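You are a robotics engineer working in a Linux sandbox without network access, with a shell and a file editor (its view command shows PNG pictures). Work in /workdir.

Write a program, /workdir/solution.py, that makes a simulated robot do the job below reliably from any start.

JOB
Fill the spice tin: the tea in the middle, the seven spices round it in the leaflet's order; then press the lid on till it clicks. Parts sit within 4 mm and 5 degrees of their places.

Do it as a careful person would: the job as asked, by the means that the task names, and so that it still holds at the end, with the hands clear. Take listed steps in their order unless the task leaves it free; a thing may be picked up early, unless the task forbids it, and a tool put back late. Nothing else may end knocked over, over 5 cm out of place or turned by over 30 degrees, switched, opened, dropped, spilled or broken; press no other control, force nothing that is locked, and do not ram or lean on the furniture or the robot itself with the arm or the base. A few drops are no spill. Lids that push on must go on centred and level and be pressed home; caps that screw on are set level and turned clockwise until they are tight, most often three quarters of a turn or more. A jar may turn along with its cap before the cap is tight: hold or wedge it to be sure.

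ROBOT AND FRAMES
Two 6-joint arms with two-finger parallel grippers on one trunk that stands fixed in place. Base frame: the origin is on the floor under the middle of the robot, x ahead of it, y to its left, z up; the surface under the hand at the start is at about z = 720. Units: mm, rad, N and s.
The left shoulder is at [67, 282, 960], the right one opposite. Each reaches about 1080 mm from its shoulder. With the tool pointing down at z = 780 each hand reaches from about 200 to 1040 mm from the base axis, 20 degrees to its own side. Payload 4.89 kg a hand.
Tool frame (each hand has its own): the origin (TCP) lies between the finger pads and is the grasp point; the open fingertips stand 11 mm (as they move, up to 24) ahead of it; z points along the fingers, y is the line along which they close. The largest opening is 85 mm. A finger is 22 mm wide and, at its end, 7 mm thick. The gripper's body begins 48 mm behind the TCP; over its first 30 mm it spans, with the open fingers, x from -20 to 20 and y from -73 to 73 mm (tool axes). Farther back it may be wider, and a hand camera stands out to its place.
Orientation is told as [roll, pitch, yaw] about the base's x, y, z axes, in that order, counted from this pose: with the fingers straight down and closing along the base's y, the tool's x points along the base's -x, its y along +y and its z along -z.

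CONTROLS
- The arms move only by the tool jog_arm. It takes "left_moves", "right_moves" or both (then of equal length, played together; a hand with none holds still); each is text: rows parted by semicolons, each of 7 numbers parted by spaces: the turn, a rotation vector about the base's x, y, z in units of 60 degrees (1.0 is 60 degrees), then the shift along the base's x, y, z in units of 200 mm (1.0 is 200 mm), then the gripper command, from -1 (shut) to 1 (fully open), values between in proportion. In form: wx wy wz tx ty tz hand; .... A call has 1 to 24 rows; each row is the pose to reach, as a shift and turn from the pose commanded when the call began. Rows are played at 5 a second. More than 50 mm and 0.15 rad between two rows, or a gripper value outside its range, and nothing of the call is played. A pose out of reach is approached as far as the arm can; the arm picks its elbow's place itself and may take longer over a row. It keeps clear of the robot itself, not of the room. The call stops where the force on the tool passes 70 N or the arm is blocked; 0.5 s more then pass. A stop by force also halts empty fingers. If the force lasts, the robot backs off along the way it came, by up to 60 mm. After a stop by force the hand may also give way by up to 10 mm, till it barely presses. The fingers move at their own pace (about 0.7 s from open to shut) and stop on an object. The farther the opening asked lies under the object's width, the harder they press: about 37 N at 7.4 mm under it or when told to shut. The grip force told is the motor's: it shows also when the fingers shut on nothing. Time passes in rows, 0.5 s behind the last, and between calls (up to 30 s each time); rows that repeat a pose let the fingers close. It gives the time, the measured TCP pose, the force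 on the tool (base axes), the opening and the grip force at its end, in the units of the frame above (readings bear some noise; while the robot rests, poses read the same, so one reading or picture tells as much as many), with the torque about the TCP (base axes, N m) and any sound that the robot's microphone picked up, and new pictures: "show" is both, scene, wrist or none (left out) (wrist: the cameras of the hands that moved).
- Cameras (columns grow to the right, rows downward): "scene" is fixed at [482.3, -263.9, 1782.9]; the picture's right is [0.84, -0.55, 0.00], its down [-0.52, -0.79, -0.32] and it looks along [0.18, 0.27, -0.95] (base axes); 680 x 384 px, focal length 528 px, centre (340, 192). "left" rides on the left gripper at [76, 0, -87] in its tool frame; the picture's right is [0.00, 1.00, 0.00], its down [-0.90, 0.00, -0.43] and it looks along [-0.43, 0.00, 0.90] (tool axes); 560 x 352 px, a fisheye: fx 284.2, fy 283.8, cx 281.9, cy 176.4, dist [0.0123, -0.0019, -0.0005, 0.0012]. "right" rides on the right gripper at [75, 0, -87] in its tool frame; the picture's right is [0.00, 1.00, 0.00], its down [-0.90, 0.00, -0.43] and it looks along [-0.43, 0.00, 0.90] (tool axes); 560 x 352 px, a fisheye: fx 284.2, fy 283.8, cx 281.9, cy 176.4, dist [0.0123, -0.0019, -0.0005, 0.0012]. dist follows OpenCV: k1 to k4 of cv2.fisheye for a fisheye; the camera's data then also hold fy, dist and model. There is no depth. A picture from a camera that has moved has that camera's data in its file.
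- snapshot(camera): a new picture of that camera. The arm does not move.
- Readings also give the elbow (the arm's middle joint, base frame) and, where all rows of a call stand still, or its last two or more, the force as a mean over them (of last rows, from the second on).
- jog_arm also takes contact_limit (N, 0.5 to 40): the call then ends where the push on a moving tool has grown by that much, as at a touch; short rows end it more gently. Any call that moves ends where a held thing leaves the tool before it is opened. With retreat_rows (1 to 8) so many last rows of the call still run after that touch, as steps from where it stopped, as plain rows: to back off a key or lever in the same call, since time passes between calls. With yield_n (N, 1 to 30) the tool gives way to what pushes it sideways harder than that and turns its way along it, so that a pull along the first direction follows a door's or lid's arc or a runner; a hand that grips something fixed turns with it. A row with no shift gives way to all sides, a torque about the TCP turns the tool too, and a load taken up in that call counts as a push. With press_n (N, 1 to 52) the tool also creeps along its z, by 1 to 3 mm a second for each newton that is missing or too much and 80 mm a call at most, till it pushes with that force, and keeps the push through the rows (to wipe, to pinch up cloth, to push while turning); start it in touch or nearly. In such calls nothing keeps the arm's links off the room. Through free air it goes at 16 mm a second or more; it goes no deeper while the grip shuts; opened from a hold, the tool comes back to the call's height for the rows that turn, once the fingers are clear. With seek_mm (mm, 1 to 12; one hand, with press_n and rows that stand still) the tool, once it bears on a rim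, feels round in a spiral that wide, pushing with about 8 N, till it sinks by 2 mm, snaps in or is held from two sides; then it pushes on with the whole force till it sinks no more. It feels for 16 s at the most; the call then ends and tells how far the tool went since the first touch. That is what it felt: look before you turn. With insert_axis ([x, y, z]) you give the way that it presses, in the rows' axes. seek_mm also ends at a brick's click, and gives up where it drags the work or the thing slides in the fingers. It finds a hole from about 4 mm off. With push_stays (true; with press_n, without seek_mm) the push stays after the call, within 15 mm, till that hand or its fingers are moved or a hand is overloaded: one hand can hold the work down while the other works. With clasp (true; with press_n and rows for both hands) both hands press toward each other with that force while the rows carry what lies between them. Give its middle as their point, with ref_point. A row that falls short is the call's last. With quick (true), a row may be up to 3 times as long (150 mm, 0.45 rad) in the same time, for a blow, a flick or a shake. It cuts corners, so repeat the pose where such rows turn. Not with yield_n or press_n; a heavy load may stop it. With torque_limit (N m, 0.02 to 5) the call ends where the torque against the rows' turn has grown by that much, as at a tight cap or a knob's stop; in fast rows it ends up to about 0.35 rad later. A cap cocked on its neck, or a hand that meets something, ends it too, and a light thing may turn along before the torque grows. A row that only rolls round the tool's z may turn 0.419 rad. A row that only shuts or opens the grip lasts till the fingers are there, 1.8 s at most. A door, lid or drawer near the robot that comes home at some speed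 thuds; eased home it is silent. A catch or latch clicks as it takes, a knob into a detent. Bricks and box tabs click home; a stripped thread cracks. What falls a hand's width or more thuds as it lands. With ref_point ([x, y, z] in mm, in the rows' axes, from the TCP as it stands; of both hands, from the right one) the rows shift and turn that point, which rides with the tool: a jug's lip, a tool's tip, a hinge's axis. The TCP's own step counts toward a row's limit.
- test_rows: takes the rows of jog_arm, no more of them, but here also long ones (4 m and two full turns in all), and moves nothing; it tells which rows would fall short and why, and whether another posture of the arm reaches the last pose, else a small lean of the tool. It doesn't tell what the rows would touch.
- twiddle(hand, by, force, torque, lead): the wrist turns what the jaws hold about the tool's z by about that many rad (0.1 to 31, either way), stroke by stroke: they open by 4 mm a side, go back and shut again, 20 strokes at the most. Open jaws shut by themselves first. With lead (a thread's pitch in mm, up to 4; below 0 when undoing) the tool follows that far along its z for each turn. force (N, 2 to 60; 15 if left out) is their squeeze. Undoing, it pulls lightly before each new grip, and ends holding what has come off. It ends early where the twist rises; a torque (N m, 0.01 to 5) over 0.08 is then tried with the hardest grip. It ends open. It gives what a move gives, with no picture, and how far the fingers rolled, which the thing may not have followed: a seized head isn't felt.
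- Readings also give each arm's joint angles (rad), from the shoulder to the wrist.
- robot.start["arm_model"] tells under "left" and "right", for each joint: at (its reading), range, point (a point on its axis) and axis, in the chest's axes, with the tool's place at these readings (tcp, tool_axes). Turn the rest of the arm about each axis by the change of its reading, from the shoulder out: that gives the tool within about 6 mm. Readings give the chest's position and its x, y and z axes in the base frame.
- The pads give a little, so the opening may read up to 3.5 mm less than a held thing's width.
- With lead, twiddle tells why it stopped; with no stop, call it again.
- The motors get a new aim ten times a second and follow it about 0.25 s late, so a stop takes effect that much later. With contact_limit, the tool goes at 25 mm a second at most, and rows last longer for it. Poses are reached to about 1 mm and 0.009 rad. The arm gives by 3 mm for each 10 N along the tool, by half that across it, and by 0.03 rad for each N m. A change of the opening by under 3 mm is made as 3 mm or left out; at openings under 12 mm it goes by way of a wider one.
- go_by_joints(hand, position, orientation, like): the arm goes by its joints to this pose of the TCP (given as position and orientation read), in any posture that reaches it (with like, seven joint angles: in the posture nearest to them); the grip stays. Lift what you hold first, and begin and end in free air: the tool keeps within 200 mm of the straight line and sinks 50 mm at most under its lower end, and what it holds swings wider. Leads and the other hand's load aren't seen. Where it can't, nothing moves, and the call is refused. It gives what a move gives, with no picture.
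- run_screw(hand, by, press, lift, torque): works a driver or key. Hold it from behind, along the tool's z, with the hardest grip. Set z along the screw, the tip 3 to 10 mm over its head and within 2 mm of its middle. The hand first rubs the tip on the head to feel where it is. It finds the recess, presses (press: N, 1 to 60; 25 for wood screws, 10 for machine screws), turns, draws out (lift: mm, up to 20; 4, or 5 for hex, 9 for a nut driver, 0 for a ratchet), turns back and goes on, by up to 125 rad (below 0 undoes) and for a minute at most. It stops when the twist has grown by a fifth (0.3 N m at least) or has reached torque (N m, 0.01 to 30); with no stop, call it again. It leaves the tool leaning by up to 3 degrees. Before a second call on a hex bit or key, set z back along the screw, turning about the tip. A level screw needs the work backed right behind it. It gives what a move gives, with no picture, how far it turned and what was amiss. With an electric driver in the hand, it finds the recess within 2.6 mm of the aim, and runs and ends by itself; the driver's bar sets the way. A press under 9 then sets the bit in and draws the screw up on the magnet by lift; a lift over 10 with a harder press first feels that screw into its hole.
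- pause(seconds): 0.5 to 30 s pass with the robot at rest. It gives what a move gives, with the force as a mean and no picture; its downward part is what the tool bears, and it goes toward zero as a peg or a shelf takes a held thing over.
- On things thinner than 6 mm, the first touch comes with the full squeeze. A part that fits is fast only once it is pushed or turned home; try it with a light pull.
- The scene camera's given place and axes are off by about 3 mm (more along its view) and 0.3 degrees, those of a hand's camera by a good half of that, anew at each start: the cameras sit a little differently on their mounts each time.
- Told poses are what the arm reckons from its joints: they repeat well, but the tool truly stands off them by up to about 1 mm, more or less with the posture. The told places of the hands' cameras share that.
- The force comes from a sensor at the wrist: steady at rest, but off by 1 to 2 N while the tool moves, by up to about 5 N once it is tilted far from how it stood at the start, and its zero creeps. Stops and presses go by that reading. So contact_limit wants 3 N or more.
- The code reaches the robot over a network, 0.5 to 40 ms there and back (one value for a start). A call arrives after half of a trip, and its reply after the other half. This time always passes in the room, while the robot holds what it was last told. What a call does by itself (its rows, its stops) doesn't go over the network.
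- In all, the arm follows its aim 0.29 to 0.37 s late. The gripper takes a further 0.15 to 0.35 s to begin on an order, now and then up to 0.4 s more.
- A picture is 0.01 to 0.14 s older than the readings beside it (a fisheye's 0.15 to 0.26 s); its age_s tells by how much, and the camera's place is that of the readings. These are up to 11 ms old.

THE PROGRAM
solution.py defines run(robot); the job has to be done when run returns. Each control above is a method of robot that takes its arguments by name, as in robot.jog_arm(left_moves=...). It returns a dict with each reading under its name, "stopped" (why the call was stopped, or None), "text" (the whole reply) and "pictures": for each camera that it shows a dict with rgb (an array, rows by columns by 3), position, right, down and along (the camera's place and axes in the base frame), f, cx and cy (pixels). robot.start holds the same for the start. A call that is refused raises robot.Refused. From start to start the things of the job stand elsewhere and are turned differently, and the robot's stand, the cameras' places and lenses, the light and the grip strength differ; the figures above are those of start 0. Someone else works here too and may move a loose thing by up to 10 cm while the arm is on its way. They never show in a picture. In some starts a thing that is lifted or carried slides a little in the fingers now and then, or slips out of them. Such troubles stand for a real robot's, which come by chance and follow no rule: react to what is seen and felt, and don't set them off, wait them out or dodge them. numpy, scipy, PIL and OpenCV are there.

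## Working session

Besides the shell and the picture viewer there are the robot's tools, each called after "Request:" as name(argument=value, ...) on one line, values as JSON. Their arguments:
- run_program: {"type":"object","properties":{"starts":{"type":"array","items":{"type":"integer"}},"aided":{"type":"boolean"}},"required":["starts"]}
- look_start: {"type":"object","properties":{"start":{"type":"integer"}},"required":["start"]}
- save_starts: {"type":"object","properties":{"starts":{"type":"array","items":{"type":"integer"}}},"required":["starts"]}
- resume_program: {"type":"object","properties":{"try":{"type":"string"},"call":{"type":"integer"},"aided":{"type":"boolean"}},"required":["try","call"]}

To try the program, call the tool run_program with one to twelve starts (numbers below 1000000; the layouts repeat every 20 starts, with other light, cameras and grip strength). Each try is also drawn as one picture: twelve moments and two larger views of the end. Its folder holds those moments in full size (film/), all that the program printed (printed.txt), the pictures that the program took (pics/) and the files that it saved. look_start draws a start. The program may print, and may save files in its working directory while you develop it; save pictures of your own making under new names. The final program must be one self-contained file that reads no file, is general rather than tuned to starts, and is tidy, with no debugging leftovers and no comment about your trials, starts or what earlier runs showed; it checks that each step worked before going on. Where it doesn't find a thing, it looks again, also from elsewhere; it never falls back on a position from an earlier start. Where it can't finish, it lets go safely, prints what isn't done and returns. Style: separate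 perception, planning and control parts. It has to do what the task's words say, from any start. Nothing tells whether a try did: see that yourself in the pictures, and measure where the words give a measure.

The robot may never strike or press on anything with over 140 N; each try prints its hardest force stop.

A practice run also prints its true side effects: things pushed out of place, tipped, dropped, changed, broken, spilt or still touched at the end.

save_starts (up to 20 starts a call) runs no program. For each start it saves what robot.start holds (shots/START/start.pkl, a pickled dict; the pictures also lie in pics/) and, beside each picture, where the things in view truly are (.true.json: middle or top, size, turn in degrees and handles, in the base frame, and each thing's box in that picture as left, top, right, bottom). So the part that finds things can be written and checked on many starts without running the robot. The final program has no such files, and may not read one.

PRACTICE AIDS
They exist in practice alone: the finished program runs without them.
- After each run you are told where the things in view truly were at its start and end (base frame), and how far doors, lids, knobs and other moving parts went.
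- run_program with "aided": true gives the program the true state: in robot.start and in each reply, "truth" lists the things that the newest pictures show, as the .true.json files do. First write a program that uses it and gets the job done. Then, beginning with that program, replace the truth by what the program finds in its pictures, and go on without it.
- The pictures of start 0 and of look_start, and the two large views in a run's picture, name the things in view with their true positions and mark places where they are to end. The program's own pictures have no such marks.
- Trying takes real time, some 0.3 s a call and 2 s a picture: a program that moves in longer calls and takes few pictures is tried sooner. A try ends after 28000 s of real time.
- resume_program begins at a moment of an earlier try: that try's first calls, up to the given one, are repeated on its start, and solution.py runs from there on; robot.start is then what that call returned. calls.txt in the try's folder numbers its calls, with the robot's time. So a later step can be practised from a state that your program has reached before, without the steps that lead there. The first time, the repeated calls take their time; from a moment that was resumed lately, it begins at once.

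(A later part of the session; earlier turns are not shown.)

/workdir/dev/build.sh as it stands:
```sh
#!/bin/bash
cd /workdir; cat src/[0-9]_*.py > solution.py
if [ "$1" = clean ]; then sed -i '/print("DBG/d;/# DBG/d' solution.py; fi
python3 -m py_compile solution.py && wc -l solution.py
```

```bash
cd /workdir && dev/build.sh && wc -l solution.py && cat src/0_head.py src/1_perception.py
```

```text
1375 solution.py
1375 solution.py
"""Fill the spice tin in the leaflet's order and press its lid on.

The right hand does the work with its own camera; the left one keeps out of the way.
Lengths are in mm and angles in rad, in the robot's base frame.
"""
from dataclasses import dataclass, field, replace

import cv2
import numpy as np
from scipy.ndimage import gaussian_filter1d, maximum_filter
from scipy.optimize import least_squares, linear_sum_assignment
from scipy.signal import fftconvolve
from scipy.spatial.transform import Rotation

# ======================================================================================
# The parts and the gripper
# ======================================================================================

UP = np.array([0.0, 0.0, 1.0])
TABLE_Z = 720.0


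@dataclass(frozen=True)
class Shape:
    """A round part, known by the circles on its top face."""
    edges: tuple   # (radius, how it looks going outward: "ridge", "rise" or "fall")
    top: float     # usual height of that face above the table
    height: float  # of that face above the part's foot
    radius: float  # of the part's outside


SPICE_POT = Shape(((22.75, "ridge"),), 44.0, 38.0, 23.5)
TEA_POT = Shape(((28.15, "ridge"),), 44.0, 38.0, 29.0)
TIN = Shape(((83.5, "ridge"),), 46.0, 46.0, 84.5)
LID = Shape(((75.7, "rise"), (87.4, "fall")), 18.0, 12.0, 88.0)

COLOURS = {
    "turmeric": (205, 152, 42), "cardamom": (118, 145, 68), "saffron": (168, 48, 42),
    "ginger": (215, 200, 158), "pepper": (48, 46, 45), "rose": (198, 118, 146),
    "cinnamon": (178, 101, 55), "tea": (88, 65, 54),
}
SPICES = [name for name in COLOURS if name != "tea"]
SHAPES = {**{name: SPICE_POT for name in SPICES}, "tea": TEA_POT, "tin": TIN, "lid": LID}

TIN_INNER_RADIUS = 82.0
TIN_RIM_OVER_POTS = 4.0
RING_RADIUS = 56.3
KNOB_WIDTH = 27.6
KNOB_MIDDLE = 17.5   # above the lid's face
KNOB_TOP = 25.0
LID_OVER_RIM = 3.0   # the shut lid's face above the tin's rim

FULL_OPENING = 85.0
FINGER_HALF_WIDTH = 11.0
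FINGER_STEPS = ((0.0, 7.0), (6.0, 12.5), (13.0, 12.5), (20.0, 12.5))  # (from the end, thickness)


def tip_ahead(opening):
    """How far the fingertips stand ahead of the TCP; they swing back as they open."""
    return float(np.interp(opening, [0, 26, 47, 58, 72, 85], [24, 24, 21.5, 19.6, 15.8, 11]))


def unit(v):
    return np.asarray(v, float) / np.linalg.norm(v)


def direction(angle):
    """Level unit vector(s) at this angle from the base's x."""
    return np.stack([np.cos(angle), np.sin(angle), np.zeros_like(angle)], -1)


def bearing(v):
    return float(np.arctan2(v[1], v[0]))


def wrap(angle):
    return (angle + np.pi) % (2 * np.pi) - np.pi


def apart(a, b):
    """Level distance between two points."""
    return float(np.hypot(a[0] - b[0], a[1] - b[1]))


def at_height(point, z):
    return np.array([point[0], point[1], z], float)


def turn(rotvec):
    return Rotation.from_rotvec(rotvec).as_matrix()


# ======================================================================================
# Perception
# ======================================================================================

class View:
    """A fisheye picture of the hand camera, with the pose of the tool that took it."""

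    def __init__(self, picture, tcp, tool, opening, mount=np.zeros(6)):
        self.rgb = np.ascontiguousarray(picture["rgb"][..., :3]).astype(np.float32)
        self.focal = np.array([picture["f"], picture["fy"]], float)
        self.middle = np.array([picture["cx"], picture["cy"]], float)
        self.dist = np.asarray(picture["dist"], float)
        left, _, right = np.linalg.svd([picture["right"], picture["down"], picture["along"]])
        self.told = np.asarray(picture["position"], float), left @ right
        self.origin, self.axes = self.mounted(mount)
        self.tcp, self.tool = tcp, tool
        self.free = np.zeros(self.rgb.shape[:2], np.uint8)
        self.free[3:-3, 3:-3] = 1
        self._hide_gripper(opening)

    def mounted(self, mount):
        """The camera's origin and axes (rows), given the error of its mount."""
        origin, axes = self.told
        return origin + mount[:3] @ axes, turn(mount[3:]).T @ axes

    def _stretch(self, angle):
        return 1 + np.polyval([*self.dist[::-1], 0], angle ** 2)

    def project(self, points):
        local = (np.asarray(points, float) - self.origin) @ self.axes.T
        off_axis = np.hypot(local[..., 0], local[..., 1]) + 1e-9
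        angle = np.arctan2(off_axis, local[..., 2])
        scale = angle * self._stretch(np.minimum(angle, 1.5)) / off_axis
        return self.middle + self.focal * local[..., :2] * scale[..., None]

    def rays(self, pixels):
        """Unit rays through the pixels, in the camera's axes."""
        flat = (np.asarray(pixels, float) - self.middle) / self.focal
        bent = np.linalg.norm(flat, axis=-1) + 1e-9
        angle = bent
        for _ in range(5):
            angle = bent / self._stretch(angle)
        return np.concatenate([flat * (np.sin(angle) / bent)[..., None],
                               np.cos(angle)[..., None]], -1)

    def sample(self, points):
        """Colours at a grid of points, and whether each is in free sight."""
        where = self.project(points).astype(np.float32)
        colours = cv2.remap(self.rgb, where, None, cv2.INTER_CUBIC,
                            borderMode=cv2.BORDER_REPLICATE)
        return colours.clip(0, 255), cv2.remap(self.free, where, None, cv2.INTER_NEAREST) > 0

    def pixel_size(self, point):
        return float(np.linalg.norm(point - self.origin) / self.focal[0])

    def hide(self, points):
        """Mark the picture as blocked by the convex body with these corners."""
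        hull = cv2.convexHull(np.round(self.project(points)).astype(np.int32))
        cv2.fillConvexPoly(self.free, hull, 0)
        cv2.polylines(self.free, [hull], True, 0, 5)

    def _hide_gripper(self, opening):
        tip, half = tip_ahead(opening), opening / 2
        # Each body is a list of cross-sections: (z, inner y, outer y, half of the x width).
        pad = [(tip, half, half + 8, 11.5), (tip - 38, half, half + 13, 11.5)]
        link = [(tip - 30, half + 4, half + 14, 14), (tip - 42, half - 2, half + 34, 19),
                (-62, 5, 73, 20)]
        for body in (pad, link):
            for side in (-1, 1):
                corners = [(sign * x, side * y, z) for z, inner, outer, x in body
                           for y in (inner, outer) for sign in (-1, 1)]
                self.hide(self.tcp + np.array(corners) @ self.tool.T)
        palm = [(x, y, z) for x in (-20, 20) for y in (-40, 0, 40) for z in (-48, -70)]
        self.hide(self.tcp + np.array(palm, float) @ self.tool.T)


@dataclass
class Circle:
    """Where a round part's top face is, and the evidence for it."""
    shape: Shape
    centre: np.ndarray
    normal: np.ndarray = field(default_factory=UP.copy)
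    support: float = 0.0        # share of the outline in sight that was found
    seen: float = 0.0           # share of the whole outline that was found
    rays: np.ndarray = None     # to the outline's points, in the camera's axes
    radii: np.ndarray = None    # of the edges that those points lie on
    colour: np.ndarray = None

    @property
    def tilt(self):
        return float(np.arccos(np.clip(self.normal[2], -1, 1)))

    @property
    def foot(self):
        return self.centre - self.shape.height * self.normal

    def spokes(self, count):
        """Unit vectors all round, in the face's plane."""
        first = unit(np.cross([0.0, 1.0, 0.0], self.normal))
        angles = np.linspace(0, 2 * np.pi, count, endpoint=False)[:, None]
        return np.cos(angles) * first + np.sin(angles) * np.cross(self.normal, first)

    def corners(self):
        rim = self.shape.radius * self.spokes(24)
        return np.vstack([self.centre + rim, self.foot + rim])


SPOKES = 96
STEPS_PER_PIXEL = 4
EDGE_FLOOR = 0.12
EDGE_FULL = 0.6
SPOT_FLOOR = 0.35
COLOUR_LIMIT = 0.07
LEVEL_PLAY = 3.5


def spoke_scales(view, circle):
    """For every spoke of every edge, the length along it that one pixel covers."""
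    spokes = circle.spokes(SPOKES)
    scales = []
    for radius, _ in circle.shape.edges:
        outline = view.project(circle.centre + radius * spokes)
        outward = view.project(circle.centre + (radius + 1.0) * spokes) - outline
        along = np.roll(outline, -1, axis=0) - np.roll(outline, 1, axis=0)
        across = np.abs(outward[:, 0] * along[:, 1] - outward[:, 1] * along[:, 0])
        scales.append(np.linalg.norm(along, axis=1) / (across + 1e-9))
    return np.clip(scales, 0.2, 5.0)


def edge_strength(view, circle, scales, reach):
    """How much each edge shows along every spoke, at offsets up to `reach` pixels from it."""
    blur, margin = 1.1 * STEPS_PER_PIXEL, 4 * STEPS_PER_PIXEL
    count = int(np.ceil(reach * STEPS_PER_PIXEL)) + margin
    offsets = np.arange(-count, count + 1) / STEPS_PER_PIXEL
    spokes = circle.spokes(SPOKES)
    strengths, in_sight = [], []
    for (radius, look), scale in zip(circle.shape.edges, scales):
        radii = radius + scale[:, None] * offsets
        colours, free = view.sample(circle.centre + spokes[:, None] * radii[..., None])
        whiteness = np.sqrt(colours.min(-1))
        order, gain = {"ridge": (2, -blur ** 2), "rise": (1, blur), "fall": (1, -blur)}[look]
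        strength = gain * gaussian_filter1d(whiteness, blur, axis=1, order=order)
        strengths.append((strength * free)[:, margin:-margin])
        in_sight.append(free[:, count])
    return np.vstack(strengths), np.concatenate(in_sight), offsets[margin:-margin]


def best_shift(view, circle, reach):
    """Slide the circle in its plane to where its edges show best."""
    scales = spoke_scales(view, circle)
    swell = np.arange(-2, 2.1, 0.5)
    strength, _, offsets = edge_strength(view, circle, scales, 1.5 * reach / scales.min() + 3)
    strength = np.tanh(strength / EDGE_FULL)
    spokes = circle.spokes(SPOKES)
    count = int(np.ceil(reach / (0.7 * view.pixel_size(circle.centre))))
    grid = np.linspace(-reach, reach, 2 * count + 1)
    shifts = (grid[:, None, None] * spokes[0] + grid[:, None] * spokes[SPOKES // 4]).reshape(-1, 3)
    rows = np.arange(0, len(strength), 2)
    outward = shifts @ spokes[rows % SPOKES].T
    across = ((shifts ** 2).sum(1)[:, None] - outward ** 2) / (2 * circle.shape.radius)
    wanted = (outward - across)[:, None] + view.pixel_size(circle.centre) * swell[:, None]
    columns = np.rint((wanted / scales.ravel()[rows] - offsets[0]) * STEPS_PER_PIXEL).astype(int)
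    score = strength[rows, columns.clip(0, len(offsets) - 1)].sum(-1) - np.abs(swell)
    return replace(circle, centre=circle.centre + shifts[score.max(1).argmax()])


def edge_points(view, circle, window):
    """Edge points within a window (pixels) of the circle: their rays, radii and scales."""
    scales = spoke_scales(view, circle)
    strength, in_sight, offsets = edge_strength(view, circle, scales, window)
    rows, scales = np.arange(len(strength)), scales.ravel()
    peak = strength[:, 1:-1].argmax(1) + 1
    before, top, after = (strength[rows, peak + k] for k in (-1, 0, 1))
    found = in_sight & (top > EDGE_FLOOR) & (top >= before) & (top >= after)
    fine = 0.5 * (before - after) / np.minimum(before - 2 * top + after, -1e-9)
    offset = scales * (offsets[peak] + fine.clip(-0.5, 0.5) / STEPS_PER_PIXEL)
    radii = np.repeat([radius for radius, _ in circle.shape.edges], SPOKES)
    points = circle.centre + circle.spokes(SPOKES)[rows % SPOKES] * (radii + offset)[:, None]
    return view.rays(view.project(points[found])), radii[found], scales[found], in_sight.sum()


def radial_error(origin, rays, radii, centre, normal):
    """How far outside their radii the rays meet the plane of a circle."""
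    hits = origin + rays * (((centre - origin) @ normal) / (rays @ normal))[:, None]
    return np.linalg.norm(hits - centre, axis=1) - radii


def trace(view, guess, reach=6.0, z_slack=5.0, tilt_slack=0.0, least_seen=0.4):
    """Fit the part's outline near the guess; None if it is not there.

    The slacks say how far its height and its tilt may differ from the guess.
    """
    circle = best_shift(view, guess, reach)
    sideways = guess.spokes(4)[:2]
    weights = 5.0 / np.array([z_slack, tilt_slack, tilt_slack]).clip(1e-4)

    def pose(x):
        return x[:3], unit(guess.normal + x[3:] @ sideways)

    x = np.r_[circle.centre, 0.0, 0.0]
    for window in (3.5, 2.5, 2.0):
        rays, radii, scales, in_sight = edge_points(view, circle, window)
        if len(rays) < 12:
            return None

        def misfits(x):
            noise = 0.3 * scales + 0.003 * guess.shape.radius
            return radial_error(view.origin, rays @ view.axes, radii, *pose(x)) / noise

        def errors(x):
            misfit = misfits(x)
            softened = np.sign(misfit) * np.sqrt(np.log1p(misfit ** 2))
            return np.r_[softened, weights * [x[2] - guess.centre[2], x[3], x[4]]]

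        x = least_squares(errors, x, x_scale=[1, 1, 1, 0.02, 0.02], max_nfev=30, ftol=1e-4).x
        circle = Circle(guess.shape, *pose(x))
    good = np.abs(misfits(x)) < 2.0
    circle = replace(circle, support=good.sum() / in_sight, rays=rays[good], radii=radii[good],
                     seen=good.sum() / (SPOKES * len(guess.shape.edges)))
    if circle.support < 0.6 or circle.seen < least_seen:
        return None
    return replace(circle, colour=inside_colour(view, circle))


def levelled(view, circle, levels):
    """Slide the circle along its line of sight to a level that it is near, if there is one."""
    z = min(levels, key=lambda level: abs(level - circle.centre[2]))
    if abs(z - circle.centre[2]) > LEVEL_PLAY:
        return circle
    sight = circle.centre - view.origin
    return replace(circle, centre=view.origin + sight * (z - view.origin[2]) / sight[2])


def trace_held(view, expected):
    """The outline of a held part, which may have slid or swung between the fingers."""
    best = None
    for swing in (0.0, 0.2, -0.2, 0.4, -0.4):
        normal = turn(swing * view.tool[:, 1]) @ expected.normal
        for sag in (0.0, 4.0, 8.0, 12.0, -4.0):
            guess = Circle(expected.shape, expected.centre - sag * UP, normal)
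            circle = trace(view, guess, reach=8.0, z_slack=10.0, tilt_slack=0.25, least_seen=0.35)
            if circle and (best is None or circle.seen > best.seen):
                best = circle
            if best and best.support > 0.9:
                return best
    return best if best and best.support > 0.7 else None


def steadied(view, circle, expected):
    """A held part's distance is less sure than its direction, and it slides mostly downward."""
    sight = unit(circle.centre - view.origin)
    ahead = unit(at_height(sight, 0.0))
    excess = (circle.centre - expected.centre) @ ahead / (sight @ ahead)
    if circle.shape is LID or abs(excess) > LEVEL_PLAY:
        return circle
    return replace(circle, centre=circle.centre - 0.75 * excess * sight)


def inside_colour(view, circle):
    """The colour of what a pot holds, or of what lies within another part's outline."""
    rings = circle.shape.radius * np.linspace(0.1, 0.6, 6)[:, None, None]
    colours, free = view.sample(circle.centre - 2 * circle.normal + rings * circle.spokes(24))
    return np.median(colours[free] if free.sum() > 20 else colours.reshape(-1, 3), axis=0)


def colour_features(rgb):
    """Two chroma values and, counting for less, the brightness."""
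    root = np.sqrt(np.asarray(rgb, float) + 8)
    share = root / root.sum(-1, keepdims=True)
    return np.stack([share[..., 0] - share[..., 1], share[..., 1] - share[..., 2],
                     0.15 * np.log(root.sum(-1))], -1)


def colour_gap(rgb, name):
    """How far colours lie from the named pot's, at the exposure that suits them best."""
    exposed = np.minimum(255, np.outer([0.75, 1.0, 1.3, 1.55], COLOURS[name]))
    gaps = colour_features(rgb)[..., None, :] - colour_features(exposed)
    return np.linalg.norm(gaps, axis=-1).min(-1)


def colour_name(rgb, names):
    """Which of these pots the colour belongs to, if any."""
    name = min(names, key=lambda other: colour_gap(rgb, other))
    return name if colour_gap(rgb, name) < COLOUR_LIMIT else None


def has_colour_of(rgb, name):
    return name not in COLOURS or colour_name(rgb, SPICES if name in SPICES else [name]) == name


def round_spots(view, shape, z):
    """Scores and centres, at height z, round which the picture's edges run as the shape's do."""
    cell, half = max(1.0, 1.2 * view.pixel_size(at_height(view.origin, z))), 280
    steps = cell * np.arange(-half, half + 1)
    points = at_height(view.tcp, z) + np.stack(
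        np.broadcast_arrays(steps[None], steps[:, None], 0.0), -1)
    colours, free = view.sample(points)
    free &= np.linalg.norm(points - view.origin, axis=-1) < 2.0 * (view.origin[2] - z)
    image = cv2.GaussianBlur(np.sqrt(colours), (0, 0), 0.8)
    dx, dy = (cv2.Sobel(image, cv2.CV_32F, *order, scale=1 / 8) for order in ((1, 0), (0, 1)))
    slope = dx + 1j * dy
    doubled, power = (slope ** 2).sum(-1), (np.abs(slope) ** 2).sum(-1)
    grain = free * doubled / (cv2.GaussianBlur(power, (0, 0), 1.0) + 0.03)
    size = int(shape.radius / cell) + 5
    around = np.arange(-size, size + 1)[None] + 1j * np.arange(-size, size + 1)[:, None]
    ring = sum(np.exp(-0.5 * ((np.abs(around) - radius / cell) / 1.3) ** 2)
               for radius, _ in shape.edges)
    ring /= ring.sum()
    score = fftconvolve(grain, ring * np.exp(-2j * np.angle(around)), "same").real
    score /= np.maximum(fftconvolve(free.astype(float), ring, "same"), 0.7)
    peaks = (score == maximum_filter(score, size)) & (score > SPOT_FLOOR)
    return list(zip(score[peaks], points[peaks]))


def sightings(view, names, table_z):
    """Rough places where the named parts may stand: (score, name, centre), the best first."""
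    found = []
    for shape in {SHAPES[name] for name in names}:
        for score, centre in round_spots(view, shape, table_z + shape.top):
            colour = inside_colour(view, Circle(shape, centre))
            found += [(score, name, centre) for name in names
                      if SHAPES[name] is shape and has_colour_of(colour, name)]
    return sorted(found, key=lambda sighting: -sighting[0])


def recognise(view, name, guess, **slacks):
    """The named part's outline near the guess, if it is there and has the right colour."""
    circle = trace(view, guess, **slacks)
    return circle if circle and has_colour_of(circle.colour, name) else None


def fit_mount(observations):
    """Find how the camera sits on the hand from pots that it saw from several sides.

    Takes (view, name, circle) triples; returns the mount's error (shift and turn in the
    camera's axes), the height of the pots' rims and the typical misfit.
    """
    names = sorted({name for _, name, _ in observations})
    places = [np.median([c.centre[:2] for _, n, c in observations if n == name], axis=0)
              for name in names]
    rim_z = np.median([circle.centre[2] for _, _, circle in observations])
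    spread = np.array([3.0, 3.0, 3.0, 0.006, 0.006, 0.006])

    def errors(x):
        misfits = []
        for view, name, circle in observations:
            origin, axes = view.mounted(x[:6])
            centre = np.r_[x[7:].reshape(-1, 2)[names.index(name)], x[6]]
            misfits.append(
                radial_error(origin, circle.rays[::3] @ axes, circle.radii[::3], centre, UP))
        return np.concatenate(misfits + [0.3 * x[:6] / spread])

    fit = least_squares(errors, np.r_[np.zeros(6), rim_z, np.ravel(places)],
                        loss="soft_l1", f_scale=0.3, x_scale="jac")
    return fit.x[:6], fit.x[6], float(np.median(np.abs(fit.fun)))


def colour_discs(view):
    """Round patches of the pots' colours: (name, ray to the middle, angular radius)."""
    smooth = cv2.medianBlur(view.rgb.astype(np.uint8), 3)
    gaps = np.stack([colour_gap(smooth, name) for name in COLOURS])
    discs = []
    for index, name in enumerate(COLOURS):
        mask = (gaps.argmin(0) == index) & (gaps[index] < COLOUR_LIMIT) & (view.free > 0)
        mask = cv2.morphologyEx(mask.astype(np.uint8), cv2.MORPH_OPEN, np.ones((3, 3)))
        mask = cv2.morphologyEx(mask, cv2.MORPH_CLOSE, np.ones((9, 9)))
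        for outline in cv2.findContours(mask, cv2.RETR_LIST, cv2.CHAIN_APPROX_NONE)[0]:
            hull = cv2.convexHull(outline)
            moments = cv2.moments(hull)
            area = moments["m00"]
            if 120 < area < 8000 and 4 * np.pi * area / cv2.arcLength(hull, True) ** 2 > 0.88:
                middle = np.array([moments["m10"], moments["m01"]]) / area
                discs.append((name, view.rays(middle) @ view.axes,
                              np.sqrt(area / np.pi) / view.focal[0]))
    return discs


def read_diagram(view):
    """Rays to the middles of the leaflet's eight discs, by name; None if it is not in view."""
    discs = colour_discs(view)
    pitch = 2 * np.pi / len(SPICES)
    for _, axis, size in (disc for disc in discs if disc[0] == "tea"):
        first = unit(np.cross(view.axes[1], axis))
        frame = np.array([first, np.cross(axis, first), axis])
        ring = np.array([(frame @ ray)[:2] / (ray @ axis) for name, ray, radius in discs
                         if name != "tea" and 0.55 * size < radius < 1.15 * size
                         and 1.4 * size < np.linalg.norm(ray - axis) < 2.7 * size])
        if len(ring) < 4:
            continue
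        angles = np.arctan2(ring[:, 1], ring[:, 0])
        phase = np.angle(np.exp(1j * len(SPICES) * angles).sum()) / len(SPICES)
        slots = np.rint((angles - phase) / pitch)
        if len(set(slots % len(SPICES))) < 4:
            continue
        warp, _ = cv2.findHomography(np.vstack([direction(slots * pitch)[:, :2], [0, 0]]),
                                     np.vstack([ring, [0, 0]]))
        if warp is None:
            continue

        def rays(flat):
            seen = np.concatenate([flat[..., :2], np.ones_like(flat[..., :1])], -1) @ warp.T
            seen = (seen / seen[..., 2:]) @ frame
            return seen / np.linalg.norm(seen, axis=-1, keepdims=True)

        middles = direction(pitch * np.arange(len(SPICES)))
        patch = 0.27 * direction(np.linspace(0, 2 * np.pi, 24, endpoint=False))
        colours, free = view.sample(view.origin + 100 * rays(middles[:, None] + patch))
        hidden = free.mean(1) < 0.4
        if hidden.sum() > 1:
            continue
        free[hidden] = True
        shades = np.nanmedian(np.where(free[..., None], colours, np.nan), axis=1)
        gaps = np.stack([colour_gap(shades, name) for name in SPICES]) * ~hidden
        spices, slots = linear_sum_assignment(gaps)
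        if gaps[spices, slots].max() < COLOUR_LIMIT:
            return {"tea": rays(np.zeros(3)),
                    **{SPICES[i]: rays(middles[k]) for i, k in zip(spices, slots)}}
    return None


def lay_out_diagram(first, second):
    """Where the spices belong, from two (view, rays) readings of the leaflet.

    The diagram is located in space and tipped flat. Returns each spice's bearing from the
    tea and the way that a reader of the leaflet faces, or None if the readings disagree.
    """
    (view_a, rays_a), (view_b, rays_b) = first, second
    points = {}
    for name in rays_a:
        pair = np.column_stack([rays_a[name], -rays_b[name]])
        along = np.linalg.lstsq(pair, view_b.origin - view_a.origin, rcond=None)[0]
        ends = view_a.origin + along[0] * rays_a[name], view_b.origin + along[1] * rays_b[name]
        if np.linalg.norm(ends[0] - ends[1]) > 6 or along.min() < 0:
            return None
        points[name] = np.mean(ends, axis=0)
    middle = np.mean(list(points.values()), axis=0)
    spokes = np.array([points[name] for name in SPICES]) - middle
    normal = np.linalg.svd(spokes)[2][2]
    normal *= np.sign(normal @ (view_a.origin - middle))
    flat = Rotation.align_vectors(UP, normal)[0].apply(spokes)
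    angles = np.arctan2(flat[:, 1], flat[:, 0])
    pitch = 2 * np.pi / len(SPICES)
    phase = np.angle(np.exp(1j * len(SPICES) * angles).sum()) / len(SPICES)
    even = phase + pitch * np.rint((angles - phase) / pitch)
    if np.abs(even - angles).max() > 0.25 * pitch:
        return None
    return dict(zip(SPICES, even)), bearing(-normal)
```

```bash
cd /workdir && cat src/2_planning.py src/3_control.py
```

```text
# ======================================================================================
# Planning
# ======================================================================================

FINGERS_DOWN = np.diag([-1.0, 1.0, -1.0])
LEANS = np.radians(np.arange(0, 55, 2.5))
SWINGS = np.radians(sorted(np.arange(-110, 111, 5), key=abs))

SPICE_DEPTH = 13.0   # how far the fingers reach down a pot's wall
TEA_DEPTH = 22.0
APPROACH_PLAYS = ((18.0, 4.0), (11.0, 2.0), (6.0, 0.5))  # (in the opening, round the fingers)
RELEASE_PLAY = 6.0
LEAN_COST = 40.0     # in mm of sinking that a radian of lean is worth
REACH_MARGIN = 12.0  # kept in hand for a part that slides in the fingers
CARRY_GAP = 16.0     # between a carried part's foot and the tin's rim


@dataclass(frozen=True)
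class Pose:
    """A pose of the tool. The camera looks along the heading; the fingers lean that way."""
    position: np.ndarray
    heading: float
    lean: float = 0.0

    @property
    def axes(self):
        return turn(self.heading * UP) @ turn([0, -self.lean, 0]) @ FINGERS_DOWN

    def at(self, z):
        return replace(self, position=at_height(self.position, z))

    def raised(self, rise):
        return replace(self, position=self.position + rise * UP)

    def toward(self, other, share):
        return Pose(self.position + share * (other.position - self.position),
                    self.heading + share * (other.heading - self.heading),
                    self.lean + share * (other.lean - self.lean))


@dataclass(frozen=True)
class Hold:
    """How a part lies in the fingers."""
    shape: Shape
    offset: np.ndarray  # the centre of its face, in the tool's frame
    lean: float         # the tool's lean at which it is upright
    width: float

    @classmethod
    def planned(cls, shape, lean, depth):
        """Pots are taken by their top `depth`, the lid by its knob."""
        up = Pose(np.zeros(3), 0.0, lean).axes.T @ UP
        if shape is LID:
            pad = tip_ahead(KNOB_WIDTH) - 9.0
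            return cls(shape, pad * UP - KNOB_MIDDLE * up, lean, KNOB_WIDTH)
        width = 2 * shape.radius
        return cls(shape, tip_ahead(width) * UP + depth * up, lean, width)

    def pose_for(self, centre, heading):
        """The tool's pose that has the part upright, its face at this centre."""
        axes = Pose(centre, heading, self.lean).axes
        return Pose(centre - axes @ self.offset, heading, self.lean)

    def circle_in(self, view):
        up = Pose(np.zeros(3), 0.0, self.lean).axes.T @ UP
        return Circle(self.shape, view.tcp + view.tool @ self.offset, view.tool @ up)

    def as_seen(self, view, circle):
        up = view.tool.T @ circle.normal
        return replace(self, offset=view.tool.T @ (circle.centre - view.tcp),
                       lean=float(np.arctan2(-up[0], -up[2])))


class Reach:
    """Which poses an arm attains with its elbow still bent, from the robot's arm model."""
    SPARE = 15.0

    def __init__(self, start, side):
        model, chest = start["arm_model"][side], np.array(start["chest axes"])
        points = start["chest position"] + np.array(model["point"] + [model["tcp"]]) @ chest
        axes = np.array(model["axis"]) @ chest
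        across = axes[1]
        wrist = points[6] + axes[6] * ((points[5] - points[6]) @ axes[6])

        def length(a, b):
            return np.linalg.norm(np.cross(b - a, across))

        self.base = at_height(points[0], points[1][2])
        self.span = length(points[1], points[3]) + length(points[3], points[4]) - self.SPARE
        self.link = length(points[4], wrist)
        self.sidestep = (wrist - self.base) @ across
        self.tool = np.linalg.norm(points[7] - wrist)

    def attains(self, pose, margin=0.0):
        fingers = pose.axes[:, 2]
        wrist = pose.position - self.tool * fingers - self.base
        out = np.hypot(wrist[0], wrist[1])
        if out < 2 * abs(self.sidestep):
            return False
        azimuth = bearing(wrist) - np.arcsin(self.sidestep / out)
        end = wrist - self.link * unit(np.cross(fingers, direction(azimuth + np.pi / 2)))
        return bool(np.hypot(end @ direction(azimuth), end[2]) < self.span - margin
                    and abs(pose.heading - azimuth) < np.radians(155))

    def outward(self, point):
        return bearing(point - self.base)

    def viewpoint(self, point, height, heading, ahead=0.0):
        """A pose with the TCP over (and `ahead` of) the point, or else as near as can be."""
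        for back in np.arange(0.0, 500.0, 10.0):
            position = (point + height * UP + ahead * direction(heading)
                        - back * direction(self.outward(point)))
            pose = Pose(position, heading, min(0.5, 0.6 * back / (height + 87)))
            if self.attains(pose):
                return pose
        return None


def finger_ends(hold, heading, play):
    """Points on the ends of both fingers, from the part's centre, as they open by play."""
    half = hold.width / 2
    points = np.array([(x, side * y, tip_ahead(hold.width) - back)
                       for back, thickness in FINGER_STEPS
                       for x in np.linspace(-FINGER_HALF_WIDTH, FINGER_HALF_WIDTH, 7)
                       for y in np.linspace(half, half + play / 2 + thickness, 5)
                       for side in (-1, 1)])
    return (points - hold.offset) @ Pose(np.zeros(3), heading, hold.lean).axes.T


def headroom(ends, others, margin):
    """How much higher the finger ends must be to stay above the other parts."""
    rise = 0.0
    for other in others:
        out = np.hypot(*(ends - other.centre)[:, :2].T)
        over = out < other.shape.radius + margin
        if other.shape is TIN:
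            over &= out > TIN_INNER_RADIUS - margin
        if over.any():
            rise = max(rise, other.centre[2] + 1.5 - ends[over, 2].min())
    return rise


@dataclass(frozen=True)
class Release:
    """Where to let a part go: the tool's pose, and how far the part then has to sink."""
    pose: Pose
    sink: float
    cost: float


def plan_release(reach, hold, seat, others, facing, margin=0.0):
    """The heading at which the held part gets nearest to its seat; None if out of reach."""
    best = None
    for swing in SWINGS:
        heading = facing + swing
        ends = seat + finger_ends(hold, heading, RELEASE_PLAY)
        sink = 0.0 if hold.shape is LID else headroom(ends, others, 2.5)
        cost = sink + 1.0 * abs(swing)
        pose = hold.pose_for(seat + sink * UP, heading)
        above = pose.raised(hold.shape.height + CARRY_GAP + TIN_RIM_OVER_POTS - sink)
        if ((best is None or cost < best.cost) and reach.attains(pose, margin)
                and reach.attains(above, margin)):
            best = Release(pose, sink, cost)
    return best


@dataclass(frozen=True)
class Grasp:
    hold: Hold
    pose: Pose
    opening: float


def plan_grasp(reach, part, others, facing, hold):
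    """A way to take the part in this hold with the fingers clear of the others, or None."""
    for swing in SWINGS:
        for play, margin in APPROACH_PLAYS:
            heading = facing + swing
            pose = hold.pose_for(part.centre, heading)
            ends = part.centre + finger_ends(hold, heading, play)
            if (reach.attains(pose) and reach.attains(pose.raised(65.0))
                    and (part.shape is LID or headroom(ends, others, margin) == 0)):
                return Grasp(hold, pose, hold.width + play)
    return None


def plan_transfer(reach, part, seat, others, facing):
    """The grasp, of one lean for taking and setting down, that seats the part most gently."""
    deepest = TEA_DEPTH if part.shape is TEA_POT else SPICE_DEPTH
    for depth in (deepest, 0.7 * deepest, 4.0):
        best, least = None, np.inf
        for lean in LEANS:
            if LEAN_COST * lean >= least:
                break
            hold = Hold.planned(part.shape, lean, depth)
            release = plan_release(reach, hold, seat, others, facing, REACH_MARGIN)
            if release and release.cost + LEAN_COST * lean < least:
                grasp = plan_grasp(reach, part, others, facing, hold)
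                if grasp:
                    best, least = grasp, release.cost + LEAN_COST * lean
        if best:
            return best
    return None


def plan_press(reach, point):
    """The most upright pose that has the shut fingertips on the point, or None."""
    for lean in LEANS:
        pose = Pose(point, reach.outward(point), lean)
        pose = replace(pose, position=point - tip_ahead(0) * pose.axes[:, 2])
        if reach.attains(pose.raised(40.0)):
            return pose
    return None


def clearance(centres, radius, tin, pots):
    """The least gap between pots at these centres and the tin's wall or the pots in it."""
    gaps = [TIN_INNER_RADIUS - radius - np.hypot(*(centres - tin.centre)[..., :2].T)]
    gaps += [np.hypot(*(centres - pot.centre)[..., :2].T) - radius - pot.shape.radius
             for pot in pots]
    return np.min(gaps, axis=0)


def roomiest(seat, radius, tin, pots):
    """The point near the seat that keeps best clear of the wall and the other pots."""
    steps = np.arange(-2.5, 2.6, 0.25)
    shifts = np.array([(x, y, 0.0) for x in steps for y in steps])
    gaps = np.minimum(clearance(seat + shifts, radius, tin, pots), 1.8)
    return seat + shifts[np.argmax(gaps - 0.15 * np.linalg.norm(shifts, axis=1))]


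# ======================================================================================
# Control
# ======================================================================================

class Setback(Exception):
    """A step did not work; it may be tried again."""


class Hand:
    """One arm with its gripper. Keeps track of the commanded pose that rows count from."""
    ROWS_PER_CALL = 18

    def __init__(self, robot, side):
        self.robot, self.side, self.reply = robot, side, robot.start
        self.command = FULL_OPENING
        self.mount = np.zeros(6)
        self.clicks = 0
        self.aim = self.position, self.axes
        self.pose = self.measured_pose(0.0)

    def read(self, name):
        return self.reply[f"{self.side}_{name}"]

    @property
    def position(self):
        return np.array(self.read("position"), float)

    @property
    def axes(self):
        return Rotation.from_euler("xyz", self.read("orientation")).as_matrix() @ FINGERS_DOWN

    @property
    def opening(self):
        return float(self.read("width"))

    @property
    def upward_force(self):
        return float(self.reply.get(f"{self.side}_mean force", self.read("ft_force"))[2])

    def measured_pose(self, near_heading):
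        axes = self.axes
        heading = near_heading + wrap(bearing(axes[:, 1]) - np.pi / 2 - near_heading)
        return Pose(self.position, heading,
                    float(np.arctan2(axes[:, 2] @ direction(heading), -axes[2, 2])))

    def move(self, target, opening=None, step=45.0, rest=0, touch=None, look=False,
             loaded=False):
        """Go straight to the target. Returns False if a touch of `touch` N ended the move.

        `loaded` tells that the tool is meant to fall short, as it does when pressing.
        """
        if opening is not None:
            self.command = opening
        start = self.pose
        count = int(np.ceil(max(
            1, np.linalg.norm(target.position - start.position) / step,
            (abs(target.heading - start.heading) + abs(target.lean - start.lean)) / 0.13)))
        path = [start.toward(target, k / count) for k in range(1, count + 1)] + [target] * rest
        while path:
            rows, path = path[:self.ROWS_PER_CALL], path[self.ROWS_PER_CALL:]
            options = {"contact_limit": touch} if touch else {}
            if look and not path:
                options["show"] = "wrist"
            self._play(rows, options)
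            stopped = self.reply["stopped"]
            if stopped:
                self._settle_on(start, target)
                if touch and "as much as was asked" in stopped:
                    return False
                raise Setback(f"the arm was stopped ({stopped.split(';')[0]})")
            if not loaded:
                self._trim_aim(settled=not path)
        return True

    def grip(self, opening):
        self.move(self.pose, opening, rest=2, loaded=True)

    def look(self, target=None, opening=None, step=45.0):
        """Go there, come to rest and take a picture."""
        self.move(target or self.pose, opening, step, rest=3, look=True)
        return View(self.reply["pictures"][self.side], self.position, self.axes, self.opening,
                    self.mount)

    def _play(self, poses, options):
        position, axes = self.aim
        grip = 2 * self.command / FULL_OPENING - 1
        rows = [[*Rotation.from_matrix(pose.axes @ axes.T).as_rotvec() / np.radians(60),
                 *(pose.position - position) / 200, grip] for pose in poses]
        text = "; ".join(" ".join(f"{value:.5f}" for value in row) for row in rows)
        try:
            self.reply = self.robot.jog_arm(**{f"{self.side}_moves": text}, **options)
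        except self.robot.Refused as refusal:
            raise Setback(f"a move was refused ({refusal})") from refusal
        self.pose, self.aim = poses[-1], (poses[-1].position, poses[-1].axes)
        self.clicks += any(word in str(self.reply.get("heard")) for word in ("snap", "click"))
        if self.reply.get("heard"): print("DBG heard", self.reply.get("heard"))  # DBG

    def _lag(self):
        position, axes = self.aim
        return self.position - position, Rotation.from_matrix(self.axes @ axes.T).as_rotvec()

    def _adopt_reading(self):
        self.pose, self.aim = self.measured_pose(self.pose.heading), (self.position, self.axes)

    def _settle_on(self, start, target):
        """After a stop, the commanded pose lies on the path, as far along as the tool got."""
        way = target.position - start.position
        share = (self.position - start.position) @ way / max(way @ way, 1e-6)
        self.pose = start.toward(target, share)
        self.aim = self.pose.position, self.pose.axes
        shift, twist = self._lag()
        if np.linalg.norm(shift) > 2.5 or np.linalg.norm(twist) > 0.02:
            self._adopt_reading()

    def _trim_aim(self, settled):
        """The joints stick a little, so each reading corrects the tracked aim only in part."""
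        shift, twist = self._lag()
        if np.linalg.norm(shift) > 12 or np.linalg.norm(twist) > 0.08:
            self._adopt_reading()
            raise Setback("the arm fell short of its aim")
        if settled:
            position, axes = self.aim
            self.aim = position + 0.2 * shift, turn(0.2 * twist) @ axes
```

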